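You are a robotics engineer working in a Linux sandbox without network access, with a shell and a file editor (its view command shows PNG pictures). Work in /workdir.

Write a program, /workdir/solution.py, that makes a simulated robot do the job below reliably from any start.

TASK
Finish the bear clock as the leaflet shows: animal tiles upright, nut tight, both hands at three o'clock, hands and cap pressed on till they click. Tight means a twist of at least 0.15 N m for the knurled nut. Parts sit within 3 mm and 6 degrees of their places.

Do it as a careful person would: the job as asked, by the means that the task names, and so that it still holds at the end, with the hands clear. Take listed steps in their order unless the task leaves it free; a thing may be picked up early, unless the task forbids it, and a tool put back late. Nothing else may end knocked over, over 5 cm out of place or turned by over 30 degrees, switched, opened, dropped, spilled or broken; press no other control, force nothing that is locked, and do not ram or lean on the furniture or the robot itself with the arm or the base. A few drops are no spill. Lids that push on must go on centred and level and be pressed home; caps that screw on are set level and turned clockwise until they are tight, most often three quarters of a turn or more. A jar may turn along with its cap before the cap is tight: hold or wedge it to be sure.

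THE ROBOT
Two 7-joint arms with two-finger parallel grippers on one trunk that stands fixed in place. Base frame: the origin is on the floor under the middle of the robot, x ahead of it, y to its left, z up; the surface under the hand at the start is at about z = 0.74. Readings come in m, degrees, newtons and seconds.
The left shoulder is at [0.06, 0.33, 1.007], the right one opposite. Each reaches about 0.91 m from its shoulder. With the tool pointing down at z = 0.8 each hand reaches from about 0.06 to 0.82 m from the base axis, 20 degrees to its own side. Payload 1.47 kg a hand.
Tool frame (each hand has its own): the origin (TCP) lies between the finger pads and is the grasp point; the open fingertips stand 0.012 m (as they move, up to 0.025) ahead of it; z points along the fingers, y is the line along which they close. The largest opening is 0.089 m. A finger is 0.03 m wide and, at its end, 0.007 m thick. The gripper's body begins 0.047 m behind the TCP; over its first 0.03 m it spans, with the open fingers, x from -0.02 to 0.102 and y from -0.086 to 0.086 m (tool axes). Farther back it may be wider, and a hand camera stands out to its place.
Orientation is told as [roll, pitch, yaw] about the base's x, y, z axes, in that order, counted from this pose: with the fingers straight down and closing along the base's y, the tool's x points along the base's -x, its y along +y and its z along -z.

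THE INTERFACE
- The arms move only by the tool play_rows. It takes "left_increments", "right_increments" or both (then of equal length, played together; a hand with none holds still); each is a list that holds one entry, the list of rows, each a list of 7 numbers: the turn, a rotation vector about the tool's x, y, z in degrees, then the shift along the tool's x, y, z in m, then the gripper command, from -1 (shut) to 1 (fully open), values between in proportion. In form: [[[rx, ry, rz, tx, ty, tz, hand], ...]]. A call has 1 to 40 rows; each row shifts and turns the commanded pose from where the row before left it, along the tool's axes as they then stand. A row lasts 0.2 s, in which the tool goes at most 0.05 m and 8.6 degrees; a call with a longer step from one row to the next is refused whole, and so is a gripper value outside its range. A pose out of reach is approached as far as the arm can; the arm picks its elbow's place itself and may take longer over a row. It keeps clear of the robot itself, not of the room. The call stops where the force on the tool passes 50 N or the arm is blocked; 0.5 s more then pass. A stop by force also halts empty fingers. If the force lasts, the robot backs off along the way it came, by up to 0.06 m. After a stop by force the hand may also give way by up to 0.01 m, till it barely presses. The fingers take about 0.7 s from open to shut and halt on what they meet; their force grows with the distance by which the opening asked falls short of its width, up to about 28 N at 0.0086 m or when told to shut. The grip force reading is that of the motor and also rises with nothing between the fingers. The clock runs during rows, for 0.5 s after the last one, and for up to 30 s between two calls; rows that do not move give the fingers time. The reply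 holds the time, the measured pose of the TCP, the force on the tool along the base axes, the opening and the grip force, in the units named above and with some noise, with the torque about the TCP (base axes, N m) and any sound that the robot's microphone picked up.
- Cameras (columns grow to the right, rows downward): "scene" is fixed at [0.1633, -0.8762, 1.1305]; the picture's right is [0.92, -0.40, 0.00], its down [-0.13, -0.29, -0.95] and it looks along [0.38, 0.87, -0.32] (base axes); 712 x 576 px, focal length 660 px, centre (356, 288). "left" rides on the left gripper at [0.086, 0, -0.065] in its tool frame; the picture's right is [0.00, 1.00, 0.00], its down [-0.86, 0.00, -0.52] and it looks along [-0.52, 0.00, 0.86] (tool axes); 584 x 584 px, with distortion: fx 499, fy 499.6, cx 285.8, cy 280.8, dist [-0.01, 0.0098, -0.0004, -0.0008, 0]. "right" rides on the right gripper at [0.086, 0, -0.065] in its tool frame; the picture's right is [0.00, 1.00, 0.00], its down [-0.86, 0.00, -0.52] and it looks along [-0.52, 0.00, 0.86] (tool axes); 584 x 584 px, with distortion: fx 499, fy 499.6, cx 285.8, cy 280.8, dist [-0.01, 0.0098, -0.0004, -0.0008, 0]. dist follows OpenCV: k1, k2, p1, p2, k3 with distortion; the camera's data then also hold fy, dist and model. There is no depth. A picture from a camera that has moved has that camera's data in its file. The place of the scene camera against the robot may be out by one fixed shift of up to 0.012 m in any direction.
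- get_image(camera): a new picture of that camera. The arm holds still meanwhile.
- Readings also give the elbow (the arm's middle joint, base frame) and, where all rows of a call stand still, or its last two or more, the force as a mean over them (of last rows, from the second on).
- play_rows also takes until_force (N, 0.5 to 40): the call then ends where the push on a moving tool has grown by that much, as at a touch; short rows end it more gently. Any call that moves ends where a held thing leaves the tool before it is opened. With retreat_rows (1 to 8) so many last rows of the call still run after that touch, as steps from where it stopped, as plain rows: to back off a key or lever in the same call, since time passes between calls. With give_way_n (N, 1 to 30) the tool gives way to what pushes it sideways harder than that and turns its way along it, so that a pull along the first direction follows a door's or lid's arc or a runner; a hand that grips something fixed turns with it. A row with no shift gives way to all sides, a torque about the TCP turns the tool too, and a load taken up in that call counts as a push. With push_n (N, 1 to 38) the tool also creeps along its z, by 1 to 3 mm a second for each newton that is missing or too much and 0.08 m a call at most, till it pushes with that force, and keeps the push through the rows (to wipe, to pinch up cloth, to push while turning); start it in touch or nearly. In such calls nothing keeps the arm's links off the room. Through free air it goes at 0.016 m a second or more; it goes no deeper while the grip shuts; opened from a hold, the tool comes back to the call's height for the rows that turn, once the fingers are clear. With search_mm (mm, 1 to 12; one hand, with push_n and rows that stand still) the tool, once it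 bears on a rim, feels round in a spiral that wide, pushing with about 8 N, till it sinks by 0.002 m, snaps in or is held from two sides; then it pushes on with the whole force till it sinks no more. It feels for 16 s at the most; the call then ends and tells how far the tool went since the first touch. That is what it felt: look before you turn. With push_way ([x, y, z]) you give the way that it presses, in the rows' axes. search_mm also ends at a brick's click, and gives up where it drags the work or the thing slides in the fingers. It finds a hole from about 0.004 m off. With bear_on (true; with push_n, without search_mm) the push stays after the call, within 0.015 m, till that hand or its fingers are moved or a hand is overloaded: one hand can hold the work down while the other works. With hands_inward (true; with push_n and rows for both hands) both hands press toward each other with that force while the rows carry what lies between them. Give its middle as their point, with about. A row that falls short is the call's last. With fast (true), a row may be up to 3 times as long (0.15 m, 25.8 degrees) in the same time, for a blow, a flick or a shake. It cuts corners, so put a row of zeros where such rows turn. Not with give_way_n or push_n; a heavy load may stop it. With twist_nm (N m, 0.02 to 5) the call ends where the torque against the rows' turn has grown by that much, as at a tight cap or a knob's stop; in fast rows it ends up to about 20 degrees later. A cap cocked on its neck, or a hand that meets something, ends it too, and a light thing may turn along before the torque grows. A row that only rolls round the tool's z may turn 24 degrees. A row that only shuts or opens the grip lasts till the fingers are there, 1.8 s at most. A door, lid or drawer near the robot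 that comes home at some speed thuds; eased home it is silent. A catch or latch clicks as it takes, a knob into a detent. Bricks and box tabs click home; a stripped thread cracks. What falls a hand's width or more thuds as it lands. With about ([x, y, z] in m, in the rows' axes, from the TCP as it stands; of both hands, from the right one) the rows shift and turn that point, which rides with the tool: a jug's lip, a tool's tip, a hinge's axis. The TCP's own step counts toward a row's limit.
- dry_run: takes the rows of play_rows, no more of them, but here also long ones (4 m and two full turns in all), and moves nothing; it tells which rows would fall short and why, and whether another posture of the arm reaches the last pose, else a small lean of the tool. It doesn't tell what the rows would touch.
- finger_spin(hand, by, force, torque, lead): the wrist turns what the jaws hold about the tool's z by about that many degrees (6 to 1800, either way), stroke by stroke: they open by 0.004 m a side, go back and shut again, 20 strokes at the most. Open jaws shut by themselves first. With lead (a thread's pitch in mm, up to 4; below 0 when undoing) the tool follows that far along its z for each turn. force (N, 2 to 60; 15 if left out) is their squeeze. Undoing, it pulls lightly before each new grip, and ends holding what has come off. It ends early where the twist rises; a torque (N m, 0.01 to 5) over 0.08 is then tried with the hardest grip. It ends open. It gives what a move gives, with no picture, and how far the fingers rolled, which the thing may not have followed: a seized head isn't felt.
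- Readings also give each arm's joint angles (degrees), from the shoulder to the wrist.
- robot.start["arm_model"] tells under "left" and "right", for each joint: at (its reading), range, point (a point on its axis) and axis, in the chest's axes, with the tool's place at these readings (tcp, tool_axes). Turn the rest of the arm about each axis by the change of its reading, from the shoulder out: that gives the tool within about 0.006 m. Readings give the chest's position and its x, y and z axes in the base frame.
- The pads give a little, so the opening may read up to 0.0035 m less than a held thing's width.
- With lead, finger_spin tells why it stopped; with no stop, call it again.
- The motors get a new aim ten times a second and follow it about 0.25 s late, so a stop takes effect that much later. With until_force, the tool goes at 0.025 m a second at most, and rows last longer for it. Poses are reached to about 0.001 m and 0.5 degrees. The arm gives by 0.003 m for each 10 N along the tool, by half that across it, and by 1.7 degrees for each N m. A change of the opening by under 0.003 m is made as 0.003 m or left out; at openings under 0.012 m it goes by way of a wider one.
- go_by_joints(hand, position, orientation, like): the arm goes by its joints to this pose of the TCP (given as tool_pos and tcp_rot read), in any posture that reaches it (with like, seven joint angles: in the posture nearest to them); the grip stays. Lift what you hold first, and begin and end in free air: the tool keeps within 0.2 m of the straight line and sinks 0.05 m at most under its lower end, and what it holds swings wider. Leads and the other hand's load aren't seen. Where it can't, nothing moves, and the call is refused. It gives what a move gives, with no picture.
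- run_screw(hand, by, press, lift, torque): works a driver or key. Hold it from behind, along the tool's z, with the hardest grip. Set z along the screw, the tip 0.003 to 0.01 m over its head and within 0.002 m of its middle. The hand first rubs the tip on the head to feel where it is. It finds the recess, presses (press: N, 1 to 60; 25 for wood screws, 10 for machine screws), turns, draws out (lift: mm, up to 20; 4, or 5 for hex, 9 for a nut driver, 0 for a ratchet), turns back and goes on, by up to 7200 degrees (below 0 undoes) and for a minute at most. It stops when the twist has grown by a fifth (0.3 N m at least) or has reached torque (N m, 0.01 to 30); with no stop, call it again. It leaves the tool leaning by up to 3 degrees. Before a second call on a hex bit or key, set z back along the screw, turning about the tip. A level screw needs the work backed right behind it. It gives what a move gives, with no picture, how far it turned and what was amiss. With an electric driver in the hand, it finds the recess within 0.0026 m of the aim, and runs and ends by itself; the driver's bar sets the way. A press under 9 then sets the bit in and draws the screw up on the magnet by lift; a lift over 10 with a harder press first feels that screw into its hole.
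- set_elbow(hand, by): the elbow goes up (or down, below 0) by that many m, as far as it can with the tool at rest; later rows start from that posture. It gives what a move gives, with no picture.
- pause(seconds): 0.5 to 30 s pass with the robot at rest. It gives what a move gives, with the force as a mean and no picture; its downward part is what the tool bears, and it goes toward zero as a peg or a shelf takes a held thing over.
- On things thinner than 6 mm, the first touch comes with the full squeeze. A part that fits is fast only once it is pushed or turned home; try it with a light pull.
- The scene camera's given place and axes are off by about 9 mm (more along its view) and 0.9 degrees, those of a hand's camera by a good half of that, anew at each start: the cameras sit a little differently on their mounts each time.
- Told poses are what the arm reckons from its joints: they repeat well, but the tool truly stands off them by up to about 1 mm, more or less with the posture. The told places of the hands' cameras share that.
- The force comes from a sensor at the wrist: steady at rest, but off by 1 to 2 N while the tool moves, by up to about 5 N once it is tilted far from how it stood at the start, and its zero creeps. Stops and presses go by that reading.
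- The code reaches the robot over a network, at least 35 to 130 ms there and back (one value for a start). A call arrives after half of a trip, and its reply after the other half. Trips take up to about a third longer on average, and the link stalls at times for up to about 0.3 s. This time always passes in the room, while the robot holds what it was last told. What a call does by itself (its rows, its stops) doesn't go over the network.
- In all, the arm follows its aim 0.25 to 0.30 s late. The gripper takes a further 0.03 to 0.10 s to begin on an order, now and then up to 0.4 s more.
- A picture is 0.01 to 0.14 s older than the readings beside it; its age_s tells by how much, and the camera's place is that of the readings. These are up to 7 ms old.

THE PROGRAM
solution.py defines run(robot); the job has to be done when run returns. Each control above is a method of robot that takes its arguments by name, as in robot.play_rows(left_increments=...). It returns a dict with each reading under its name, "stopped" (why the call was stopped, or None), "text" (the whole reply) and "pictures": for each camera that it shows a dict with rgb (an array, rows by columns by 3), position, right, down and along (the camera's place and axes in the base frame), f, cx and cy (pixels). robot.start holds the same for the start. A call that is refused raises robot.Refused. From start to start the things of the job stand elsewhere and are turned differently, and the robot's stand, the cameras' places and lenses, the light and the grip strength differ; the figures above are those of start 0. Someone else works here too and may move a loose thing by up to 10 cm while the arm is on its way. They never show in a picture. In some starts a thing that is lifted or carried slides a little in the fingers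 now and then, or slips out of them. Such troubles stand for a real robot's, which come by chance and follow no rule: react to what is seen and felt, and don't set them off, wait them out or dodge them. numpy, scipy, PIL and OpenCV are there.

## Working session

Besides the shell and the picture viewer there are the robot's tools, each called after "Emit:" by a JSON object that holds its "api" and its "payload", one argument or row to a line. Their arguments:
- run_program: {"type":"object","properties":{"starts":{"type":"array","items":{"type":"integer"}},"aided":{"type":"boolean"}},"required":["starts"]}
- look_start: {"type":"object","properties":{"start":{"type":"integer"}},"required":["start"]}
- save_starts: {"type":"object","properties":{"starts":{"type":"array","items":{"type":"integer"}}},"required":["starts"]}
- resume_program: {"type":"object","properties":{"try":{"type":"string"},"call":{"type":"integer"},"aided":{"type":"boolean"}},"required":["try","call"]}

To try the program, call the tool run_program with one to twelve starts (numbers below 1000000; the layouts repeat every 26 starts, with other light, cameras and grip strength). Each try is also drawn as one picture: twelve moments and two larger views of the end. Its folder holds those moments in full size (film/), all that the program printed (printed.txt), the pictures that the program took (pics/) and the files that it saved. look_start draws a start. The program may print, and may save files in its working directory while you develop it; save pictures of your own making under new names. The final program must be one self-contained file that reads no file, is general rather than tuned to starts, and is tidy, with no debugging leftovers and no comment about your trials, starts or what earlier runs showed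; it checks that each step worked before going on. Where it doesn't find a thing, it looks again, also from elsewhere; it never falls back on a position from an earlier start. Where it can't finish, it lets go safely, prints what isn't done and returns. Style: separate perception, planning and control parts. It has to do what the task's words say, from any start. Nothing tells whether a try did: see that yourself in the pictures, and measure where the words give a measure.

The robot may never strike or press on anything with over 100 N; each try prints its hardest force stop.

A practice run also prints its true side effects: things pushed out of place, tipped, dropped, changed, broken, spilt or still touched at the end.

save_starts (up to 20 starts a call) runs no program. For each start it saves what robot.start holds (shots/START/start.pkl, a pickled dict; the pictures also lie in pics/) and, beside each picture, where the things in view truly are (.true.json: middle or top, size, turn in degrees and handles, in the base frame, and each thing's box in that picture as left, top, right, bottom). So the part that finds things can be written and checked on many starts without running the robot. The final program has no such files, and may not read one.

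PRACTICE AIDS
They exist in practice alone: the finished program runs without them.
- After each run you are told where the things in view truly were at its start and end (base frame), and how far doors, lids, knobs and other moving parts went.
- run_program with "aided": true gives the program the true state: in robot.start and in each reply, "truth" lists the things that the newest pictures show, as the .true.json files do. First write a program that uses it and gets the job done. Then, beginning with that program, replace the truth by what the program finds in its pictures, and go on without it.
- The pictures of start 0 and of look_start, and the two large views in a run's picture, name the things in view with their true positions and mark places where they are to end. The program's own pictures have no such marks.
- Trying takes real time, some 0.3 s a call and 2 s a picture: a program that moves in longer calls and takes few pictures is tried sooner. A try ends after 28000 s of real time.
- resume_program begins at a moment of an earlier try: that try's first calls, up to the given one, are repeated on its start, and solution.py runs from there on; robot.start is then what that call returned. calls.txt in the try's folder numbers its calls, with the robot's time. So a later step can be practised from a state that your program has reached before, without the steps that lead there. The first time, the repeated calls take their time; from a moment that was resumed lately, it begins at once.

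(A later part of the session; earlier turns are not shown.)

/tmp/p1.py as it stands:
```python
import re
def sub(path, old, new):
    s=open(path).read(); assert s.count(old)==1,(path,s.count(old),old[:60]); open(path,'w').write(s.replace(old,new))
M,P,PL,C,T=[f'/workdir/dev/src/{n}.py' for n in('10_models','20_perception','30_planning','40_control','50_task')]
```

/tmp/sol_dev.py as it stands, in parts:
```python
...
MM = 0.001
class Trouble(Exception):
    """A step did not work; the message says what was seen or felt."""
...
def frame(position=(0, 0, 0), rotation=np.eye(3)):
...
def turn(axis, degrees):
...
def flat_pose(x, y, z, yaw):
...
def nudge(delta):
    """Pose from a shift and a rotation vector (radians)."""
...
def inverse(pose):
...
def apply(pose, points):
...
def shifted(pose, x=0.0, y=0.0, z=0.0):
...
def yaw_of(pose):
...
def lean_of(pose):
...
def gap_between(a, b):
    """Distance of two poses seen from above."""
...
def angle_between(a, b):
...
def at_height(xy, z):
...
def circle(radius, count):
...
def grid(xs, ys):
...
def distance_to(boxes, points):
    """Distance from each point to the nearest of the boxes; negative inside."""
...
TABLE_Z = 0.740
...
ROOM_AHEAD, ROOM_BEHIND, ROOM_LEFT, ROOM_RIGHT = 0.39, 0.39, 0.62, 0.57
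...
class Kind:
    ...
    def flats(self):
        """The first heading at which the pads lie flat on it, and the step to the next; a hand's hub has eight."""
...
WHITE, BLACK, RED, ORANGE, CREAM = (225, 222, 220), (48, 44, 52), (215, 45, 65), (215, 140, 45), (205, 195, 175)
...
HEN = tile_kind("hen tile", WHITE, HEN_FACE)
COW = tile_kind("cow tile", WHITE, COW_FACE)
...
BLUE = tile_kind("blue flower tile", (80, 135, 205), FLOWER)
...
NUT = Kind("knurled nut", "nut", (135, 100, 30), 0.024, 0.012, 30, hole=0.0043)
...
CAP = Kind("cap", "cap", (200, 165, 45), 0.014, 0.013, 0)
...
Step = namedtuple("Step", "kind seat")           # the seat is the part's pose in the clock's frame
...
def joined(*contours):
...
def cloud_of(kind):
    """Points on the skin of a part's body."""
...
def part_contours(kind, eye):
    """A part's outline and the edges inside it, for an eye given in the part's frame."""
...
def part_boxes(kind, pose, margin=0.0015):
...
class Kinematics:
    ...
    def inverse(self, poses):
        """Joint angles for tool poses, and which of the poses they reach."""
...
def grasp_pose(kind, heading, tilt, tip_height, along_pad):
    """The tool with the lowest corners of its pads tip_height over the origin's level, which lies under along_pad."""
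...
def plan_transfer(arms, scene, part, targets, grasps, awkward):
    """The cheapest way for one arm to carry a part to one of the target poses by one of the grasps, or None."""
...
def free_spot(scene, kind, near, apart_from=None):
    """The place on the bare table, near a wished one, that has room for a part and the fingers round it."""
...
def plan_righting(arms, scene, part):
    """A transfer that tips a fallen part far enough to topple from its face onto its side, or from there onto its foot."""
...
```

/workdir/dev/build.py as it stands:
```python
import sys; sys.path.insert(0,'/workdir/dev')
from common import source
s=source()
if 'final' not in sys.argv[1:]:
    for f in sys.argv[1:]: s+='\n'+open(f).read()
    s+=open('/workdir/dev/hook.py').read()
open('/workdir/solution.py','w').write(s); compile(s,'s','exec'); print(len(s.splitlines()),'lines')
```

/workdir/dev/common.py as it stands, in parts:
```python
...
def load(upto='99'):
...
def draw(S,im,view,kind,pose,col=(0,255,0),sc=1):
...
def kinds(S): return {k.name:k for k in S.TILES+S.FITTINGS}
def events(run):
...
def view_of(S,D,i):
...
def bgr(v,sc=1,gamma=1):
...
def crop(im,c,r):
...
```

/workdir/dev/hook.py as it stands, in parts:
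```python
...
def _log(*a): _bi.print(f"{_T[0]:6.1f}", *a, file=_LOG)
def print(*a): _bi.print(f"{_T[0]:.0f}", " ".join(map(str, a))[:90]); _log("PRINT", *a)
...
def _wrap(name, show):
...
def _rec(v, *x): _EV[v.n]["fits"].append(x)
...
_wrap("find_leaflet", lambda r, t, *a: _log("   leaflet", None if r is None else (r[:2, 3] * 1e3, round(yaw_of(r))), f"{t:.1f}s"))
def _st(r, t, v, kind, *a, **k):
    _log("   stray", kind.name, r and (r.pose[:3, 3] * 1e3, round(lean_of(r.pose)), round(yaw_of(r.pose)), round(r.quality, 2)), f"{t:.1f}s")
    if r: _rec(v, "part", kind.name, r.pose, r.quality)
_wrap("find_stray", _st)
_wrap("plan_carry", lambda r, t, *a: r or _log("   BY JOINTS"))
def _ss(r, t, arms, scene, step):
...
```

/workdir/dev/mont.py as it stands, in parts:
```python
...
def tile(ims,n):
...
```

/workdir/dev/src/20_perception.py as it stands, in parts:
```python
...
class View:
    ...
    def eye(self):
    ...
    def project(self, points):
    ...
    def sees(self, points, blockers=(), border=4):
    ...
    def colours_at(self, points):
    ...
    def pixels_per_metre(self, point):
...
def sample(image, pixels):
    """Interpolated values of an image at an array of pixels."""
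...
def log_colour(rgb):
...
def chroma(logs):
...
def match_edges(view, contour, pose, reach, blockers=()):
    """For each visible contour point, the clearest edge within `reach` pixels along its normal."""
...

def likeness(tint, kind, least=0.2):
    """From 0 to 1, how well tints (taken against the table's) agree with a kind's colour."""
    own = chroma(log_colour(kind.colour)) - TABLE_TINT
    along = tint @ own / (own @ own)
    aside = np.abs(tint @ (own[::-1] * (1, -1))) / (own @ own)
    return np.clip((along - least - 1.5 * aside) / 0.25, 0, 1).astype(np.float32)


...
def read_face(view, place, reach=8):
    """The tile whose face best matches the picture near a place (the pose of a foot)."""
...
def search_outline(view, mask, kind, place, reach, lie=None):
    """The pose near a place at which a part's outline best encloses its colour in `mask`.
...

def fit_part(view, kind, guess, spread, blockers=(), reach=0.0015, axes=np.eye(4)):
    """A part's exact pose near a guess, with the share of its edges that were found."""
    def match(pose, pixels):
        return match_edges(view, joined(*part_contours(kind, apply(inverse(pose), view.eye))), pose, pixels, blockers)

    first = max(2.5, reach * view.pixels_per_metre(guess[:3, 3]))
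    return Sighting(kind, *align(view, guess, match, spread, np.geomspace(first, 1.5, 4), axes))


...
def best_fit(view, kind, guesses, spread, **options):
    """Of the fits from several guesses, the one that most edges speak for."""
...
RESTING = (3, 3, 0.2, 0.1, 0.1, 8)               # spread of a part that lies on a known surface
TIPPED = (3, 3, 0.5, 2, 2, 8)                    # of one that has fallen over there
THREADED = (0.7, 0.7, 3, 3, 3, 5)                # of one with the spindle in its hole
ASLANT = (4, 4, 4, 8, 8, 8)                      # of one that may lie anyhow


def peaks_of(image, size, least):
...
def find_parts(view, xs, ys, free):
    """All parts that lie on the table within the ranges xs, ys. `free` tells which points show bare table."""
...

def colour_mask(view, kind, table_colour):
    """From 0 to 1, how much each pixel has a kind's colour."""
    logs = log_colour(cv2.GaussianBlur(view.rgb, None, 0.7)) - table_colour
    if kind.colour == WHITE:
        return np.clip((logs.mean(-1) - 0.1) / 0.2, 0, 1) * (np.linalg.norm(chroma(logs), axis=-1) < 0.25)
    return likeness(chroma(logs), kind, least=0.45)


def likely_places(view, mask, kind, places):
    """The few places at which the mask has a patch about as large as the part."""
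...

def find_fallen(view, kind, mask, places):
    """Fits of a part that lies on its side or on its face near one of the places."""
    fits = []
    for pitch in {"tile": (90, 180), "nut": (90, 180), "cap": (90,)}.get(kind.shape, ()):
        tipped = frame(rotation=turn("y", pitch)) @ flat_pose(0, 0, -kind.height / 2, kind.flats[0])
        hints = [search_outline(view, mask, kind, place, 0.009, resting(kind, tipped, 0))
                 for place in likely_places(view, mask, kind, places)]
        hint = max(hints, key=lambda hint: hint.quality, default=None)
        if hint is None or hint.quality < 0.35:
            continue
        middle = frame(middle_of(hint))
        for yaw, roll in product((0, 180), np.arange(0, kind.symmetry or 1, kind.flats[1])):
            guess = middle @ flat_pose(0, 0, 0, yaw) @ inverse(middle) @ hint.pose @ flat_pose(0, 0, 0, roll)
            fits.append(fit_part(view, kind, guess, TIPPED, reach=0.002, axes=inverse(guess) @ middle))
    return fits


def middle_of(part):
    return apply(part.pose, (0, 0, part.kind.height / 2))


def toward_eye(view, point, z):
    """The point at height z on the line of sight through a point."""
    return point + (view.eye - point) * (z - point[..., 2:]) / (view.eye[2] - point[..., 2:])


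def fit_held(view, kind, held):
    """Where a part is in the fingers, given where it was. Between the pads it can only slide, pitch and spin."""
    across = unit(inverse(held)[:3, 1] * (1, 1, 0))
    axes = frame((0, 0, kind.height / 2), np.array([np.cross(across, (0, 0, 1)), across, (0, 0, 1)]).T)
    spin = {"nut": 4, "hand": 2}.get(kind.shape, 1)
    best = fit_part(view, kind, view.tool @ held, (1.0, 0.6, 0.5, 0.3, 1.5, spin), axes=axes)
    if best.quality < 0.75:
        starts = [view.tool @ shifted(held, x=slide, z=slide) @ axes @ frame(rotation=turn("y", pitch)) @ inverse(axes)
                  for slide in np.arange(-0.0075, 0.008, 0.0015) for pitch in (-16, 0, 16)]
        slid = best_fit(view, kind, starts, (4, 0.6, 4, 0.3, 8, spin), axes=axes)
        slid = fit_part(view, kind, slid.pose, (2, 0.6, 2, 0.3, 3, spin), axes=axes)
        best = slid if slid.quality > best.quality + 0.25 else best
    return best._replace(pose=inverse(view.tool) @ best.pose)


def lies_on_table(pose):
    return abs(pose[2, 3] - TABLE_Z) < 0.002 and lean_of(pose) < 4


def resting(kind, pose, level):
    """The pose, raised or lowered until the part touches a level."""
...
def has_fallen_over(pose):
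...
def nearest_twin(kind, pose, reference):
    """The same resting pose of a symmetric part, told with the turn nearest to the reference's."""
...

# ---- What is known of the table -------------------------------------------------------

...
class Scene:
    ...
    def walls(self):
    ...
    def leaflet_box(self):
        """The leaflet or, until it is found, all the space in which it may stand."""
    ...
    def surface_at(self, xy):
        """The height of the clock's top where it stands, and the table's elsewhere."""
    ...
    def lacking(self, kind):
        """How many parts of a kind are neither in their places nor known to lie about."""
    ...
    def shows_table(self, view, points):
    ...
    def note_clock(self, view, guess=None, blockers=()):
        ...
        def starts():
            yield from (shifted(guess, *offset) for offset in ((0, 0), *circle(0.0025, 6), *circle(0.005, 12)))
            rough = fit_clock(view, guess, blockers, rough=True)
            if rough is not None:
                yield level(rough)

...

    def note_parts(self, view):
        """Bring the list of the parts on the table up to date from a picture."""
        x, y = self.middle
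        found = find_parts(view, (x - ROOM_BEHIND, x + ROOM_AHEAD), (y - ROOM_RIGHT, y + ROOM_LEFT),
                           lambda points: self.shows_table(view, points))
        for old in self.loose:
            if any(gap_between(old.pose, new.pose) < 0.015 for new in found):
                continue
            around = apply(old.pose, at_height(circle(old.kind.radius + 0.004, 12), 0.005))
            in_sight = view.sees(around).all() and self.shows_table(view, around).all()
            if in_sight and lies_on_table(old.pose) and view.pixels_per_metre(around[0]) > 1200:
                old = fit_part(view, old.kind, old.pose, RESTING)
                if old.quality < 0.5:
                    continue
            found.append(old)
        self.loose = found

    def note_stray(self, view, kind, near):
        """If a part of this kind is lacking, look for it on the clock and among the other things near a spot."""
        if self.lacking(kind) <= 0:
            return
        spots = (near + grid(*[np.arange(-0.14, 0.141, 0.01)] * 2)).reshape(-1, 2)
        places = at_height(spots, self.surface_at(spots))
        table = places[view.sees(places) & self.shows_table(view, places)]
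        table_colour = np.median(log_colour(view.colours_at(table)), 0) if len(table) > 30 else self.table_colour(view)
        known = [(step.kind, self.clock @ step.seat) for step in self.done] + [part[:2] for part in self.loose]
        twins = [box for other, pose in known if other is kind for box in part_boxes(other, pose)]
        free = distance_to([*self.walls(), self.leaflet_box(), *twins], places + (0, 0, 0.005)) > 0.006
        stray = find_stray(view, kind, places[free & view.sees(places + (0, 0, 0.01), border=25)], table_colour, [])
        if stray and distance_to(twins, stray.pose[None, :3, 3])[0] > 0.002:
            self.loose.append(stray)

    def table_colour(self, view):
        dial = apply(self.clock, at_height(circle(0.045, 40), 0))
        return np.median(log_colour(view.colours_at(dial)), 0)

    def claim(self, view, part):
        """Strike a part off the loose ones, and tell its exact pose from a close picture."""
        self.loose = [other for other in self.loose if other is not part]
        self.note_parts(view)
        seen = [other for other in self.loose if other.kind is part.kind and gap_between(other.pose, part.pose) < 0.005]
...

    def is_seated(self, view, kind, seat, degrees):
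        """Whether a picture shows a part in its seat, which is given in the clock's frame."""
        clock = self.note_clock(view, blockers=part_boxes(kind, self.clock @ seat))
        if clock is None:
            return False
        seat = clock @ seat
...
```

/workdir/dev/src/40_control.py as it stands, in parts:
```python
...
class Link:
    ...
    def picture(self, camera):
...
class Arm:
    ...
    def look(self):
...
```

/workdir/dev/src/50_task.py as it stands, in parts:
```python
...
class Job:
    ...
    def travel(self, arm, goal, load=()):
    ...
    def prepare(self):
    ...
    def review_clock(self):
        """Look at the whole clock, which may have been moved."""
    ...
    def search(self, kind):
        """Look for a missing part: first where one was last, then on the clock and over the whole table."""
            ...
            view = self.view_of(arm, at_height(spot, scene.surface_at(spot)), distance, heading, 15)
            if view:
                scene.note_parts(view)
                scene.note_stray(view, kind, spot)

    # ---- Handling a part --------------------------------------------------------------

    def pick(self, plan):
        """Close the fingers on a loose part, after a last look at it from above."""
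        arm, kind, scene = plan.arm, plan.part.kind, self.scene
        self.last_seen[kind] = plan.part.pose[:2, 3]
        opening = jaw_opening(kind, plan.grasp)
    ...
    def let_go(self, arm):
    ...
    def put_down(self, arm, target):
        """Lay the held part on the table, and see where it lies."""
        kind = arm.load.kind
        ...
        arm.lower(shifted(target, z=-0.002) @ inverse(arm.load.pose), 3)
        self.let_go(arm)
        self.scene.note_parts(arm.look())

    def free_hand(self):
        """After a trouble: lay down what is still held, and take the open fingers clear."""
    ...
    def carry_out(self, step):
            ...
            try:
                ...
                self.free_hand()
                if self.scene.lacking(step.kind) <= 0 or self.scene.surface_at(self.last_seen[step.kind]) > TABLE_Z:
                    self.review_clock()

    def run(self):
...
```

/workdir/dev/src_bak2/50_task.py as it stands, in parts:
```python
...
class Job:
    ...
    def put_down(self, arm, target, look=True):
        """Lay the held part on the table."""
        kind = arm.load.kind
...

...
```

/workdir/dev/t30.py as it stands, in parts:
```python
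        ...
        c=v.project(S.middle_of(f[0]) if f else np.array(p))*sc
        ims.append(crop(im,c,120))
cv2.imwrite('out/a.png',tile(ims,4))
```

View /workdir/out/a.png

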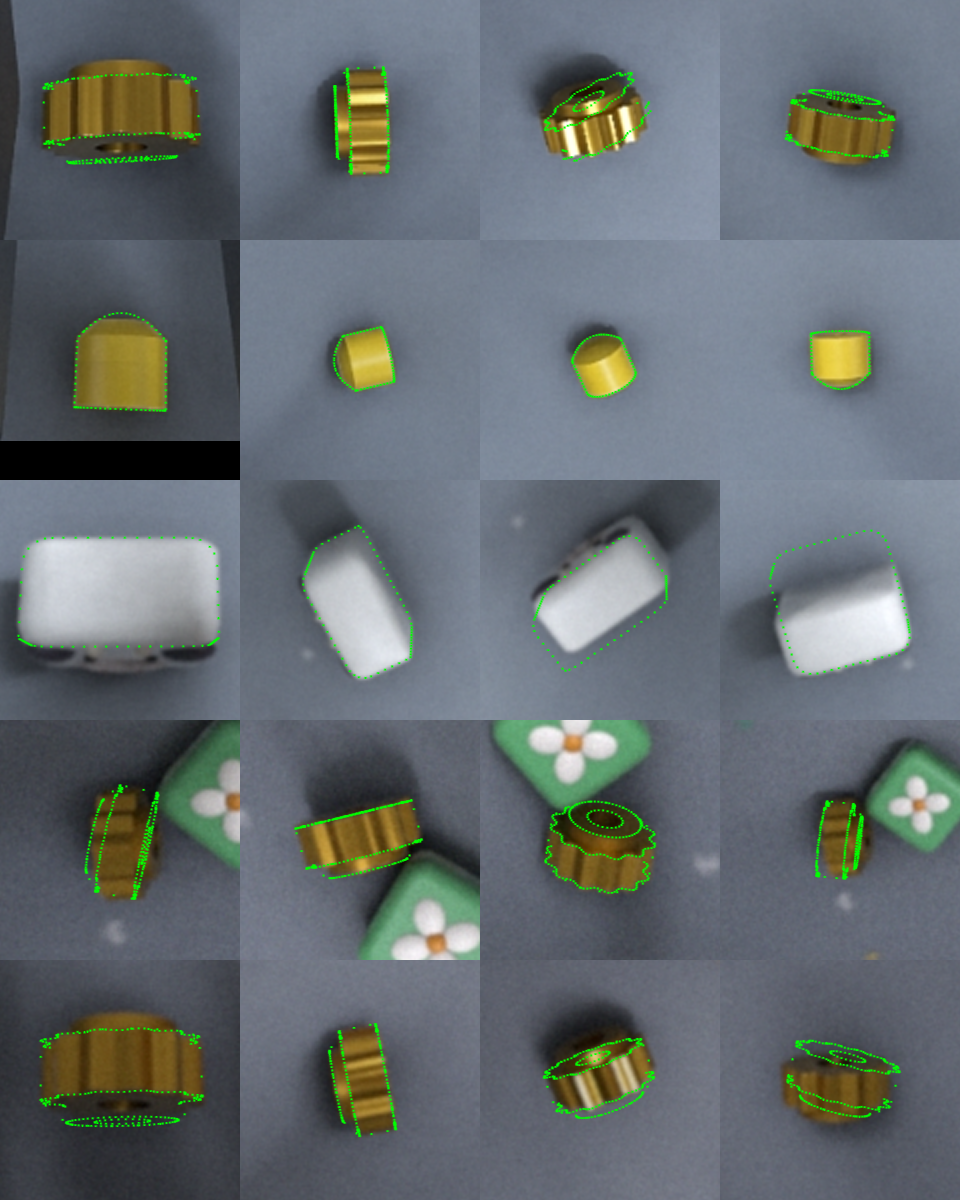

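```bash
cd /workdir; cat > /tmp/e4.py <<'EOF'
exec(open('/tmp/p1.py').read())
s=open(P).read()
a=s.index('def find_fallen'); b=s.index('def middle_of')
s=s[:a]+'''def find_fallen(view, kind, mask, places):
    """Fits of a part that lies on its side or on its face near one of the places."""
    fits = []
    for pitch in {"tile": (90, -90, 180), "nut": (90, -90, 180), "cap": (90, -90)}.get(kind.shape, ()):
        tipped = frame(rotation=turn("y", pitch)) @ flat_pose(0, 0, -kind.height / 2, kind.flats[0])
        hints = [search_outline(view, mask, kind, place, 0.009, resting(kind, tipped, 0))
                 for place in likely_places(view, mask, kind, places)]
        hint = max(hints, key=lambda hint: hint.quality, default=None)
        if hint is None or hint.quality < 0.35:
            continue
        middle = frame(middle_of(hint))
        for yaw, roll in product((-12, 0, 12), np.arange(0, kind.symmetry or 1, kind.flats[1])):
            guess = middle @ flat_pose(0, 0, 0, yaw) @ inverse(middle) @ hint.pose @ flat_pose(0, 0, 0, roll)
            fits.append(fit_part(view, kind, guess, TIPPED, reach=0.002, axes=inverse(guess) @ middle))
    return fits


'''+s[b:]
open(P,'w').write(s)
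sub(P,'''    if kind.colour == WHITE:
        return np.clip((logs.mean(-1) - 0.1) / 0.2, 0, 1) * (np.linalg.norm(chroma(logs), axis=-1) < 0.25)
    return likeness(chroma(logs), kind, least=0.45)
''','''    if kind.colour != WHITE:
        return likeness(chroma(logs), kind, least=0.45)
    tint = cv2.GaussianBlur(chroma(logs), None, 1.5)
    pale = np.maximum(likeness(tint, kind, least=0.15), np.clip((logs.mean(-1) - 0.1) / 0.2, 0, 1))
    return pale * (np.linalg.norm(tint, axis=-1) < 0.25)
''')
EOF
python /tmp/e4.py
sed -i 's/ims.append(crop(im,c,120))/ims.append(crop(im,c,120)); ms.append(crop(cv2.resize(cv2.cvtColor((mask*255).astype(np.uint8),cv2.COLOR_GRAY2BGR),None,fx=1,fy=1),c\/2,60))/; s/^ims=\[\]/ims=[];ms=[]/' dev/t30.py; echo "cv2.imwrite('out/b.png',tile(ms,4))" >> dev/t30.py
OMP_NUM_THREADS=1 python dev/t30.py | cut -c1-200
```

```text
020_start3 knurled nut 17 0.8s 0.6s [(0.77, 90, -133), (0.57, 82, 48), (0.47, 83, 50), (0.4, 93, -122), (0.27, 179, -56), (0.27, 93, -108)] [432.6  -45.92 752.7 ] | up [(0.32, 24)]
020_start3 knurled nut 18 0.8s 0.6s [(0.97, 90, -132), (0.96, 90, -133), (0.9, 86, -131), (0.59, 90, 47), (0.41, 89, 59), (0.34, 89, 32)] [433.41 -46.5  752.61] | up [(0.46, 27)]
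020_start3 knurled nut 19 0.7s 0.6s [(0.72, 90, 49), (0.41, 90, 65), (0.4, 91, 75), (0.35, 90, -127), (0.32, 89, -142), (0.31, 179, 162)] [431.41 -48.35 752.56] | up [(0.56, 17)]
020_start3 knurled nut 20 0.8s 0.6s [(0.82, 90, -133), (0.61, 83, 47), (0.58, 83, 45), (0.34, 89, 33), (0.33, 89, -150), (0.33, 90, -166)] [432.79 -46.35 752.56] | up [(0.4, 26)]
020_start3 cap 23 0.1s 0.4s [(0.88, 90, 57), (0.88, 90, 57), (0.88, 90, 57), (0.78, 90, -122), (0.78, 90, -122), (0.71, 90, -123)] [349.01  -8.34 747.18] | up [(0.69, 19)]
020_start3 cap 24 0.2s 0.4s [(0.86, 90, 58), (0.86, 90, 58), (0.86, 90, 59), (0.6, 91, -37), (0.56, 91, -40), (0.55, 91, -30)] [349.25  -8.61 746.9 ] | up [(0.86, 23)]
020_start3 cap 25 0.1s 0.4s [(1.0, 90, 57), (1.0, 90, 59), (1.0, 90, 60), (0.94, 91, -122), (0.92, 91, -121), (0.9, 90, -120)] [349.13  -8.87 746.9 ] | up [(0.94, 26)]
020_start3 cap 26 0.2s 0.4s [(0.76, 89, 51), (0.75, 88, 56), (0.72, 88, 58), (0.71, 90, -123), (0.7, 90, -122), (0.7, 90, -122)] [349.48  -9.14 746.93] | up [(0.83, 12)]
020_start3 cow tile 29 0.5s 0.8s [(0.76, 85, -15), (0.75, 85, -15), (0.75, 85, -15), (0.75, 85, -15), (0.72, 92, 164), (0.7, 91, 164)] [439.41 119.68 754.25] | up [(0.14, 28)]
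020_start3 cow tile 30 0.5s 0.9s [(0.91, 91, 166), (0.91, 91, 166), (0.9, 91, 166), (0.9, 91, 166), (0.9, 91, 166), (0.9, 91, 166)] [439.84 119.13 754.59] | up [(0.12, 16)]
020_start3 cow tile 31 0.5s 1.0s [(0.83, 88, 165), (0.83, 88, 165), (0.83, 88, 165), (0.83, 88, 165), (0.83, 88, 165), (0.82, 88, 165)] [439.9 119.5 754.4] | up [(0.16, 17)]
020_start3 cow tile 32 0.5s 1.0s [(0.82, 89, 163), (0.82, 89, 164), (0.81, 89, 165), (0.81, 89, 165), (0.81, 89, 165), (0.81, 89, 164)] [439.12 119.4  754.54] | up [(0.1, 4)]
019_start43 knurled nut 18 0.7s 0.6s [(0.54, 91, -102), (0.54, 91, -102), (0.4, 94, 79), (0.4, 91, -85), (0.39, 89, 52), (0.39, 87, 65)] [560.01 254.09 752.54] | up [(0.43, 20)]
019_start43 knurled nut 19 0.8s 0.6s [(0.72, 95, 80), (0.72, 95, 80), (0.53, 85, -99), (0.44, 93, 71), (0.4, 87, -99), (0.39, 179, 88)] [558.85 250.21 752.41] | up [(0.45, 18)]
019_start43 knurled nut 20 0.7s 0.6s [(0.79, 90, 78), (0.79, 90, 78), (0.63, 93, -105), (0.4, 92, -116), (0.4, 89, 63), (0.39, 89, -94)] [559.13 251.21 752.41] | up [(0.45, 10)]
019_start43 knurled nut 21 0.7s 0.6s [(0.54, 93, -104), (0.45, 85, 64), (0.41, 90, -116), (0.4, 90, -91), (0.39, 90, 53), (0.36, 90, 76)] [560.44 254.29 752.45] | up [(0.51, 20)]
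020_start14 knurled nut 17 0.8s 0.6s [(0.68, 90, -120), (0.46, 86, 61), (0.45, 86, 61), (0.31, 90, -107), (0.27, 92, -95), (0.26, 178, 18)] [431.26  -4.91 752.52] | up [(0.32, 25)]
020_start14 knurled nut 18 0.7s 0.6s [(0.93, 90, -120), (0.92, 89, -119), (0.5, 90, 60), (0.43, 88, 72), (0.39, 91, 43), (0.31, 178, 11)] [432.49  -4.71 752.55] | up [(0.45, 18)]
020_start14 knurled nut 19 0.7s 0.6s [(0.5, 93, 57), (0.48, 96, 59), (0.47, 93, 70), (0.36, 179, -41), (0.31, 87, -104), (0.31, 89, -94)] [429.3   -7.62 752.47] | up [(0.56, 21)]
020_start14 knurled nut 20 0.7s 0.6s [(0.63, 82, 61), (0.36, 89, 50), (0.35, 90, -143), (0.32, 180, -116), (0.31, 92, -156), (0.31, 89, -135)] [431.23  -6.32 752.37] | up [(0.43, 31)]
```

View /workdir/out/a.png

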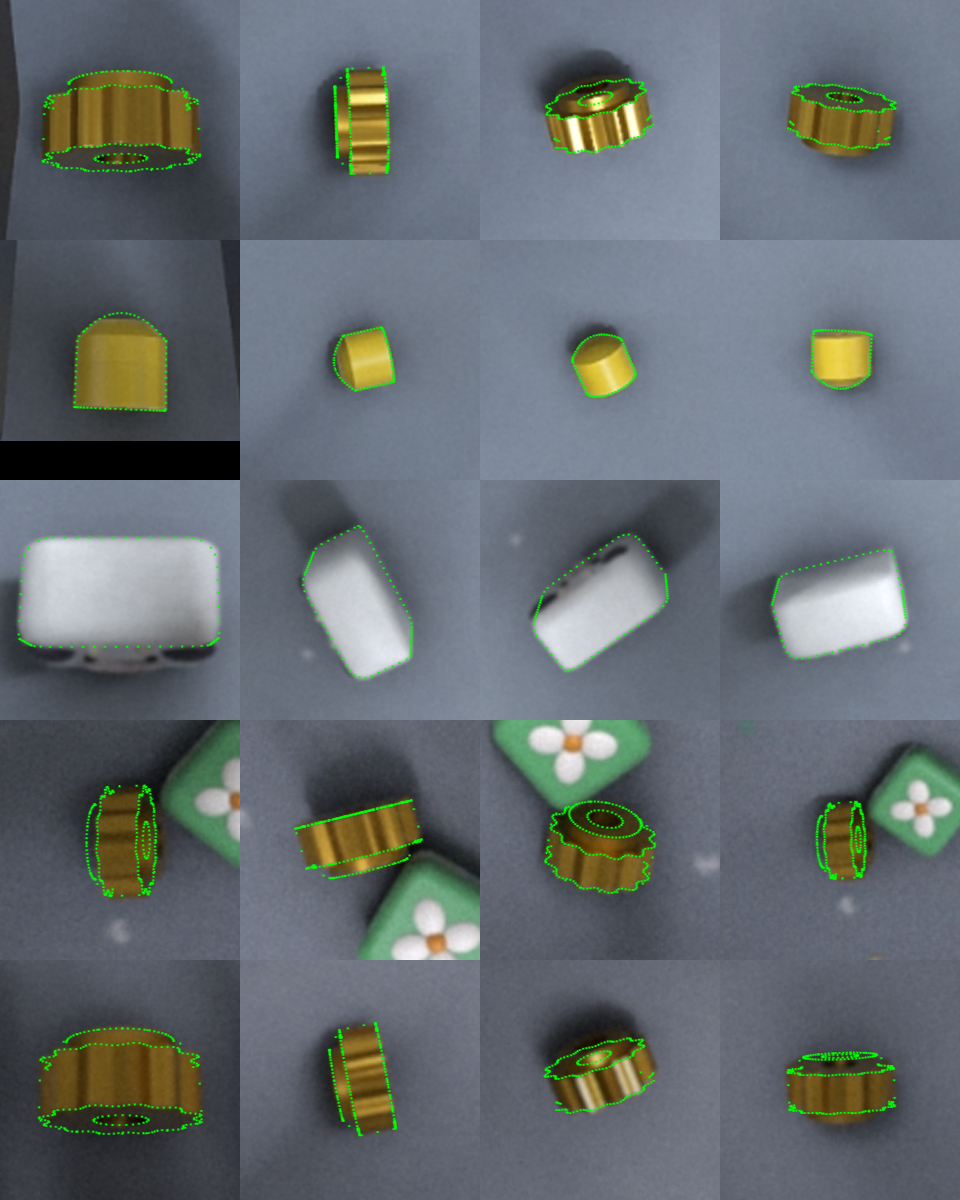

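View /workdir/out/b.png

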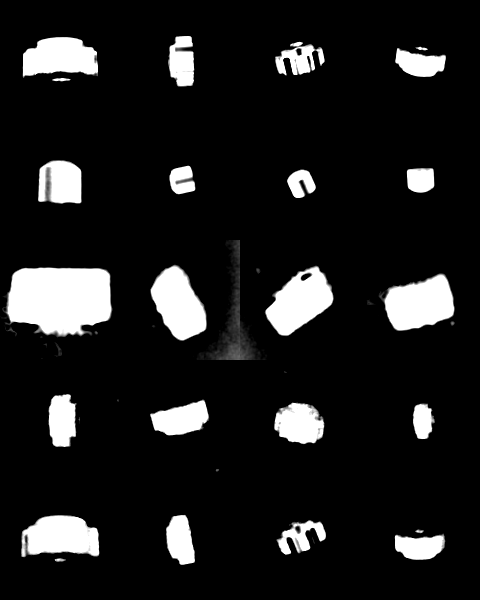

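```bash
cd /workdir; cat > /tmp/e5.py <<'EOF'
exec(open('/tmp/p1.py').read())
s=open(P).read()
a=s.index('def colour_mask'); b=s.index('def toward_eye')
s=s[:a]+s[b:]
a=s.index('def fit_held')
s=s[:a]+'''# ---- Parts that have been dropped -----------------------------------------------------

def colour_mask(view, kind, table_colour):
    """From 0 to 1, how much each pixel has a kind's colour."""
    logs = log_colour(cv2.GaussianBlur(view.rgb, None, 0.7)) - table_colour
    if kind.colour != WHITE:
        return likeness(chroma(logs), kind, least=0.45)
    tint = cv2.GaussianBlur(chroma(logs), None, 1.5)
    pale = np.maximum(likeness(tint, kind, least=0.15), np.clip((logs.mean(-1) - 0.1) / 0.2, 0, 1))
    return pale * (np.linalg.norm(tint, axis=-1) < 0.25)


def likely_places(view, mask, kind, places):
    """The few places at which the mask has a patch about as large as the part."""
    inner, outer = (sample(mask, view.project(places[:, None] + at_height(circle(radii * 8, 16), kind.height / 2))).mean(1)
                    for radii in ((0.002, 0.006), (kind.radius + 0.008, kind.radius + 0.012)))
    return [frame(places[best]) for best in np.argsort(outer - inner)[:4] if inner[best] - outer[best] > 0.15]


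def ways_to_lie(view, kind, mask, places):
    """For each way in which a part may lie near one of the places: its spread, and the poses that are worth a try."""
    def clearest(hints, count):
        return sorted((hint for hint in hints if hint.kind is kind), key=lambda hint: -hint.quality)[:count]

    likely = likely_places(view, mask, kind, places)
    if kind.shape == "tile":
        hints = clearest([read_face(view, frame(place)) for place in places], 2)
    else:
        hints = clearest([search_outline(view, mask, kind, place, 0.006 + 0.25 * kind.blade) for place in likely], 2)
    yield RESTING, [hint.pose for hint in hints]
    rises, leans = (-0.005, 0, 0.006, 0.013, 0.022, 0.033, 0.044), ((0, 0), *circle(np.radians(20), 6))
    yield ASLANT, [swung(hint, toward_eye(view, middle_of(hint), middle_of(hint)[2] + rise), (*lean, 0))
                   for hint, rise, lean in product(hints, rises, leans)]
    for pitch in {"tile": (90, -90, 180), "nut": (90, -90, 180), "cap": (90, -90)}.get(kind.shape, ()):
        lie = resting(kind, frame(rotation=turn("y", pitch)) @ flat_pose(0, 0, -kind.height / 2, kind.flats[0]), 0)
        hints = clearest([search_outline(view, mask, kind, place, 0.009, lie) for place in likely], 1)
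        yield TIPPED, [swung(hint, middle_of(hint) + slide * hint.pose[:3, 2], (0, 0, yaw)) @ flat_pose(0, 0, 0, roll)
                       for hint, slide, yaw in product(hints, MM * np.arange(-4, 5, 2), np.radians((-12, 0, 12)))
                       for roll in np.arange(0, kind.symmetry or 1, kind.flats[1])]


def swung(part, middle, rotation):
    """A part's pose, turned by a rotation vector about its middle and with that middle put elsewhere."""
    return nudge((*middle, *rotation)) @ shifted(part.pose, *-middle_of(part))


def agreed(views, part, spread):
    """A sighting fitted to several views in turn, with the quality that they give it together."""
    for view in views * 2:
        part = fit_part(view, part.kind, part.pose, spread)
    quality = np.mean([fit_part(view, part.kind, part.pose, (0.3, 0.3, 0.3, 1, 1, 1)).quality for view in views])
    return part._replace(quality=quality - (0.06 if spread is ASLANT else 0))


# ---- A part in the fingers ------------------------------------------------------------

'''+s[a:]
# move the small pose helpers up
a=s.index('def lies_on_table'); b=s.index('# ---- What is known of the table')
helpers=s[a:b]; s=s[:a]+s[b:]
a=s.index('def toward_eye'); b=s.index('# ---- Parts that have been dropped')
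toward=s[a:b]; s=s[:a]+s[b:]
a=s.index('def likeness')
s=s[:a]+'''def middle_of(part):
    return apply(part.pose, (0, 0, part.kind.height / 2))


'''+helpers+toward+s[a:]
open(P,'w').write(s)
sub(P,'''def fit_part(view, kind, guess, spread, blockers=(), reach=0.0015, axes=np.eye(4)):
    """A part's exact pose near a guess, with the share of its edges that were found."""
    def match(pose, pixels):
        return match_edges(view, joined(*part_contours(kind, apply(inverse(pose), view.eye))), pose, pixels, blockers)

''','''def fit_part(view, kind, guess, spread, reach=0.0015, axes=None):
    """A part's exact pose near a guess, with the share of its edges that were found.

    The spread is told in the base frame's axes, unless others are given.
    """
    def match(pose, pixels):
        return match_edges(view, joined(*part_contours(kind, apply(inverse(pose), view.eye))), pose, pixels)

    axes = frame((0, 0, kind.height / 2), guess[:3, :3].T) if axes is None else axes
''')
sub(P,'''THREADED = (0.7, 0.7, 3, 3, 3, 5)                # of one with the spindle in its hole
''','')
s=open(P).read()
a=s.index('    def note_parts'); b=s.index('    def is_seated')
s=s[:a]+'''    def note_parts(self, view):
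        """Bring the list of the parts on the table up to date from a picture. Strays stay as they are listed."""
        x, y = self.middle
        strays = [part for part in self.loose if not lies_on_table(part.pose)]
        found = find_parts(view, (x - ROOM_BEHIND, x + ROOM_AHEAD), (y - ROOM_RIGHT, y + ROOM_LEFT),
                           lambda points: self.shows_table(view, points))
        found = strays + [new for new in found if not any(overlap(new, stray) for stray in strays)]
        for old in self.loose:
            if any(overlap(old, new) for new in found):
                continue
            around = apply(old.pose, at_height(circle(old.kind.radius + 0.004, 12), 0.005))
            if view.sees(around).all() and self.shows_table(view, around).all() and view.pixels_per_metre(around[0]) > 1200:
                old = fit_part(view, old.kind, old.pose, RESTING)
                if old.quality < 0.5:
                    continue
            found.append(old)
        self.loose = found

    def stray_fits(self, view, kind, near, reach):
        """The best fit, with its spread, for each way in which a part may lie within reach of a spot."""
        spots = (near + grid(*[np.arange(-0.14, 0.141, 0.01)] * 2)).reshape(-1, 2)
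        places = at_height(spots, self.surface_at(spots))
        places = places[view.sees(places + (0, 0, 0.01), border=25)]
        bare = places[self.shows_table(view, places)]
        known = [(step.kind, self.clock @ step.seat) for step in self.done]
        known += [part[:2] for part in self.loose if part.quality > 0.75]
        alike = [box for other, pose in known if other is kind or other.colour == kind.colour or pose[2, 3] < TABLE_Z + 0.01
                 for box in part_boxes(other, pose)]
        free = distance_to([*self.walls(), self.leaflet_box(), *alike], places + (0, 0, 0.005)) > 0.006
        places = places[free & (np.abs(places[:, :2] - near).max(1) < reach)]
        if not len(places):
            return []
        sample_points = bare if len(bare) > 30 else apply(self.clock, at_height(circle(0.045, 40), 0))
        mask = colour_mask(view, kind, np.median(log_colour(view.colours_at(sample_points)), 0))
        fits = [(best_fit(view, kind, guesses, spread, reach=0.002), spread)
                for spread, guesses in ways_to_lie(view, kind, mask, places) if guesses]
        return [(fit, spread) for fit, spread in fits if distance_to(alike, middle_of(fit)[None])[0] > 0.002]

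    def suspect(self, view, kind, near):
        """A sighting of a missing part that calls for a closer look, or None. Nut and cap look much alike however they lie."""
        if kind in (NUT, CAP):
            seen = [part for part in self.loose if part.kind is kind]
            self.loose = [part for part in self.loose if part.kind is not kind]
            if seen:
                return max(seen, key=lambda part: part.quality)
        fits = self.stray_fits(view, kind, near, 0.15) if self.lacking(kind) > 0 else []
        return max((fit for fit, _ in fits if fit.quality > 0.45), key=lambda fit: fit.quality, default=None)

    def note_stray(self, views, suspect):
        """List a suspected part, lying in the way that fits all the views best."""
        fits = [agreed(views, *fit) for view in views
                for fit in self.stray_fits(view, suspect.kind, middle_of(suspect)[:2], 0.015 + suspect.kind.blade)]
        _log("   STRAY", [(round(f.quality, 2), round(lean_of(f.pose)), middle_of(f) * 1e3) for f in sorted(fits, key=lambda f: -f.quality)[:3]])
        best = max(fits, key=lambda fit: fit.quality, default=None)
        if best and best.quality > 0.5:
            self.loose = [part for part in self.loose if part.quality > 0.75 or not overlap(part, best)] + [best]

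    def claim(self, view, part):
        """Strike a part off the loose ones, and tell its exact pose from a close picture."""
        flat = lies_on_table(part.pose)
        self.loose = [other for other in self.loose if other is not part]
        if flat:
            self.note_parts(view)
        seen = [other for other in self.loose if other.kind is part.kind and gap_between(other.pose, part.pose) < 0.005]
        fit = seen[0] if seen else best_fit(view, part.kind, [shifted(part.pose, *shift) for shift in NEARBY], RESTING)
        pose = nearest_twin(part.kind, fit.pose, part.pose)
        if fit.quality < 0.5 or angle_between(pose, part.pose) > 10:
            raise Trouble("it no longer lies as it did")
        self.loose = [other for other in self.loose if not any(other is same for same in seen)]
        return flat_pose(*pose[:2, 3], TABLE_Z, yaw_of(pose)) if flat else pose

'''+s[b:]
s=s.replace('''def lies_on_table''','''def overlap(one, other):
    return np.linalg.norm(middle_of(one) - middle_of(other)) < 0.013


def lies_on_table''',1)
s=s.replace('''ASLANT = (4, 4, 4, 8, 8, 8)                      # of one that may lie anyhow
''','''ASLANT = (4, 4, 4, 8, 8, 8)                      # of one that may lie anyhow
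NEARBY = ((0, 0), *circle(0.0025, 6))            # shifts that allow for the two arms' seeing things a little apart
''')
s=s.replace("for offset in ((0, 0), *circle(0.0025, 6), *circle(0.005, 12)))","for offset in (*NEARBY, *circle(0.005, 12)))")
open(P,'w').write(s)
sub(T,'''            if view:
                scene.note_parts(view)
                scene.note_stray(view, kind, spot)
''','''            if view:
                scene.note_parts(view)
                self.inspect(arm, scene.suspect(view, kind, spot))

    def inspect(self, arm, suspect):
        """Tell how a suspected part lies, from close views on three sides."""
        if suspect:
            views = [self.view_of(arm, middle_of(suspect), 0.2, heading, 15) for heading in (-70, 0, 70)]
            self.scene.note_stray([view for view in views if view], suspect)
''')
sub(T,'''        """Lay the held part on the table, and see where it lies."""''','''        """Lay the held part on the table."""''')
sub(T,'''        self.let_go(arm)
        self.scene.note_parts(arm.look())
''','''        self.let_go(arm)
''')
EOF
python /tmp/e5.py
cat > dev/t30.py <<'EOF'
from common import *
S=load('30'); K=kinds(S); S._log=print
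ims=[]
cases=(('020_start3','knurled nut',(18,19,20),(0.433,-0.046,0.752)),('020_start3','cap',(24,25,26),(0.37,0.02,0.747)),('020_start3','cow tile',(30,31,32),(0.439,0.119,0.754)),('019_start43','knurled nut',(18,19,20),(0.558,0.252,0.752)),('020_start14','knurled nut',(18,19,20),(0.432,-0.005,0.752)))
for run,name,idx,p in cases:
    D=events('runs/'+run); kind=K[name]; e=D['ev'][idx[0]]
    views=[view_of(S,D,i) for i in idx]
    for v in views:
        sc=S.Scene(e['clock'],e['clock'][:2,3],e['leaflet'],[],[S.Step(K[n],s) for n,s in e['done']])
        t=time.time(); sc.note_parts(v); s=sc.suspect(v,kind,np.array(p[:2])+.02)
        print(run,name,s and (round(s.quality,2),round(S.lean_of(s.pose)),S.middle_of(s)*1e3),f'{time.time()-t:.1f}s')
    t=time.time(); sc.note_stray(views,s); f=sc.loose[-1]; print('   ->',f.kind.name,round(np.degrees(np.arctan2(f.pose[1,2],f.pose[0,2]))),f'{time.time()-t:.1f}s')
    for v in views:
        im=bgr(v,2); draw(S,im,v,kind,f.pose,sc=2); ims.append(crop(im,v.project(S.middle_of(f))*2,90))
cv2.imwrite('out/a.png',tile(ims,6))
EOF
OMP_NUM_THREADS=1 python dev/t30.py | cut -c1-250
```

```text
020_start3 knurled nut (0.97, 90, array([433.48, -46.56, 752.61])) 2.6s
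020_start3 knurled nut (0.82, 90, array([433.13, -45.88, 752.48])) 2.4s
020_start3 knurled nut (0.84, 90, array([432.8 , -46.36, 752.57])) 2.4s
   STRAY [(np.float64(0.88), 90, array([432.7 , -46.36, 752.88])), (np.float64(0.88), 90, array([432.71, -46.34, 752.81])), (np.float64(0.88), 90, array([432.7 , -46.35, 752.85]))]
   -> knurled nut -133 6.2s
020_start3 cap (0.67, 0, array([347.76,  -8.97, 746.5 ])) 0.6s
020_start3 cap (0.75, 0, array([347.64, -10.73, 746.5 ])) 0.6s
020_start3 cap (0.67, 0, array([348.9 ,  -9.82, 746.51])) 0.6s
   STRAY [(np.float64(0.88), 88, array([349.43,  -8.98, 746.35])), (np.float64(0.88), 87, array([349.43,  -8.97, 746.28])), (np.float64(0.88), 88, array([349.42,  -8.99, 746.32]))]
   -> cap 56 2.0s
020_start3 cow tile (0.91, 91, array([439.84, 119.12, 754.61])) 4.8s
020_start3 cow tile (0.84, 84, array([440.33, 119.49, 754.46])) 4.9s
020_start3 cow tile (0.82, 89, array([439.28, 119.35, 754.56])) 5.2s
   STRAY [(np.float64(0.84), 89, array([439.31, 119.33, 754.75])), (np.float64(0.84), 89, array([439.33, 119.31, 754.84])), (np.float64(0.82), 89, array([439.33, 119.32, 754.85]))]
   -> cow tile 164 6.0s
019_start43 knurled nut (0.66, 90, array([559.28, 250.95, 752.51])) 2.5s
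019_start43 knurled nut (0.72, 95, array([558.51, 250.26, 752.43])) 2.4s
019_start43 knurled nut (0.51, 0, array([559.95, 257.29, 746.  ])) 0.6s
   STRAY [(np.float64(0.71), 91, array([559.04, 251.47, 751.94])), (np.float64(0.7), 90, array([559.03, 251.43, 752.04])), (np.float64(0.7), 90, array([559.02, 251.5 , 751.92]))]
   -> knurled nut 79 6.3s
020_start14 knurled nut (0.93, 90, array([432.51,  -4.71, 752.56])) 2.3s
020_start14 knurled nut (0.56, 89, array([430.69,  -7.43, 752.58])) 2.2s
020_start14 knurled nut (0.63, 90, array([432.7 ,  -5.  , 752.53])) 2.2s
   STRAY [(np.float64(0.8), 91, array([432.43,  -4.96, 752.79])), (np.float64(0.8), 91, array([432.46,  -4.96, 752.73])), (np.float64(0.63), 89, array([430.75,  -7.72, 752.89]))]
   -> knurled nut -120 6.2s
```

View /workdir/out/a.png

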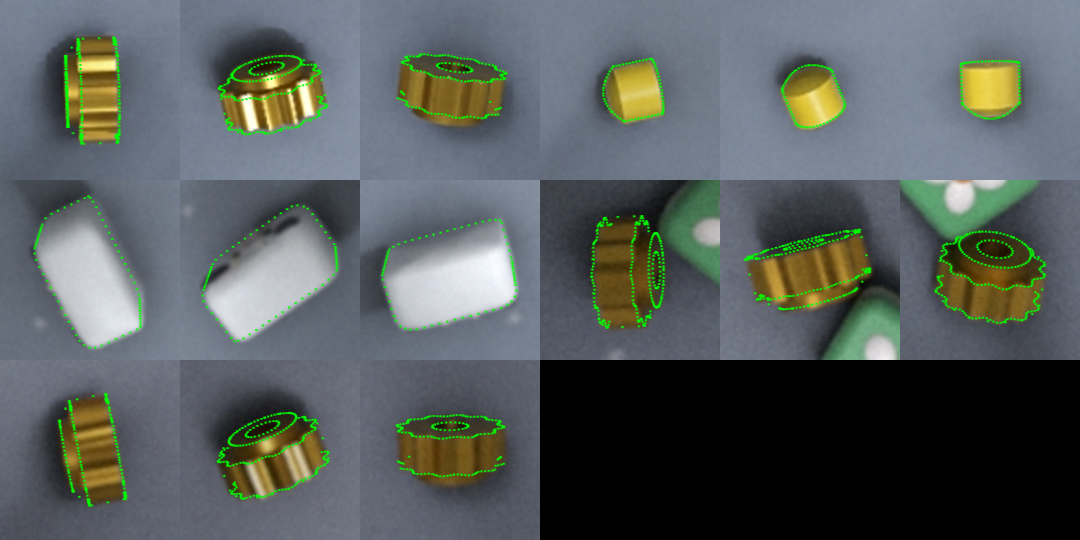

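```bash
cd /workdir; cat > /tmp/e6.py <<'EOF'
exec(open('/tmp/p1.py').read())
sub(T,'''                if self.scene.lacking(step.kind) <= 0 or self.scene.surface_at(self.last_seen[step.kind]) > TABLE_Z:
                    self.review_clock()
''','''                self.review_clock()
''')
s=open('dev/hook.py').read()
a=s.index('def _st('); b=s.index('_wrap("plan_carry"')
s=s[:a]+'''_sus = Scene.suspect
def _su(self, v, kind, near):
    t = _tm.process_time(); r = _sus(self, v, kind, near)
    _log("   suspect", kind.name, r and (middle_of(r) * 1e3, round(lean_of(r.pose)), round(r.quality, 2)), f"{_tm.process_time() - t:.1f}s")
    if r: _rec(v, "part", kind.name, r.pose, r.quality)
    return r
Scene.suspect = _su
_ns = Scene.note_stray
def _n(self, views, s):
    _ns(self, views, s)
    r = self.loose[-1]
    if r.kind is s.kind:
        for v in views: _rec(v, "part", r.kind.name, r.pose, r.quality)
Scene.note_stray = _n
'''+s[b:]
open('dev/hook.py','w').write(s)
EOF
python /tmp/e6.py
sed -i 's/\[(round(f.quality, 2), round(lean_of(f.pose)), middle_of(f) \* 1e3) for f in sorted(fits, key=lambda f: -f.quality)\[:3\]\]/*[f"q{f.quality:.2f} lean {lean_of(f.pose):.0f} {middle_of(f) * 1e3}" for f in sorted(fits, key=lambda f: -f.quality)[:7:3]]/' dev/src/20_perception.py
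cat > dev/x5.py <<'EOF'
# experiment: tip upright parts onto their sides (and faces), then let the program right them
def _tip(self, kind):
    sc = self.scene
    self.search(kind)
    part = [p for p in sc.loose if p.kind is kind][0]
    plans = []
    for arm in self.arms:
      for ahead in (0.52, 0.6):
        spot = free_spot(sc, kind, (ahead, 0.7 * arm.rest[1, 3]), part)
        for heading in np.arange(kind.flats[0], 360, kind.flats[1] if kind is not CAP else 45):
            grasp = grasp_pose(kind, heading, -14, 0.0015, 0)
            tools = [frame(spot) @ grasp_pose(kind, o, 60, 0.0015, 0) for o in range(-90, 91, 15)]
            sunk = TABLE_Z - apply(tools[0] @ inverse(grasp), cloud_of(kind))[:, 2].min()
            plans.append(plan_transfer([arm], sc, part, [shifted(t, z=max(sunk, 0)) @ inverse(grasp) for t in tools], grasp[None], 0))
    plan = min(filter(None, plans), key=lambda p: p.cost, default=None)
    if plan is None: print(kind.name, "no tip plan"); return False
    self.pick(plan); self.put_down(plan.arm, plan.target)
    _log("TIPPED", kind.name, plan.target[:3, 3], plan.target[:3, 2], plan.cost)
    return True
def _flip(self, kind):
    sc = self.scene
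    self.search(kind)
    part = [p for p in sc.loose if p.kind is kind and has_fallen_over(p.pose)]
    if not part: print(kind.name, "not on side"); return
    part = part[0]
    sc.loose = [p for p in sc.loose if p is not part]
    fake = part._replace(pose=swung(part, middle_of(part), (0, 0, np.pi))); sc.loose.append(fake)
    plan = plan_righting(self.arms, sc, fake)
    if plan is None: print(kind.name, "no flip plan"); sc.loose[-1] = part; return
    keep = Scene.claim
    def cl(s, view, p):
        s.loose[-1] = part; r = keep(s, view, part); return swung(part._replace(pose=r), middle_of(part._replace(pose=r)), (0, 0, np.pi))
    Scene.claim = cl
    try: self.pick(plan)
    finally: Scene.claim = keep
    ck, self.check_load = self.check_load, lambda arm: None
    self.put_down(plan.arm, plan.target); self.check_load = ck
    _log("FLIPPED", kind.name)
def _right(self, kind):
    for n in range(6):
        try:
            self.search(kind)
            parts = [p for p in self.scene.loose if p.kind is kind]
            fallen = [p for p in parts if has_fallen_over(p.pose)]
            print(kind.name, "lean", [round(lean_of(p.pose)) for p in parts])
            if not fallen: return
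            plan = plan_righting(self.arms, self.scene, fallen[0])
            if plan is None: print("no righting plan"); return
            _log("RIGHT", plan.arm.name, plan.cost)
            self.pick(plan); self.put_down(plan.arm, plan.target)
        except Trouble as t:
            print(kind.name, t); self.free_hand()
def _jr(self):
    self.prepare()
    for kind, flip in ((NUT, 0), (CAP, 0), (COW, 0), (BLUE, 1), (NUT, 1), (HEN, 1)):
        try:
            if _tip(self, kind):
                if flip: _flip(self, kind)
                _right(self, kind)
        except Trouble as t: print(kind.name, t); self.free_hand()
    self.travel(self.at_work, self.at_work.rest)
Job.run = _jr
EOF
python dev/build.py dev/x5.py; python dev/lint.py | grep -v "unused local"
```

```text
2037 lines
unused globals ['_look']
long lines [980, 1047, 1060, 1651, 1901, 1919, 1969, 1970, 1971, 1985, 1996, 2000, 2005, 2006, 2010, 2024]
```

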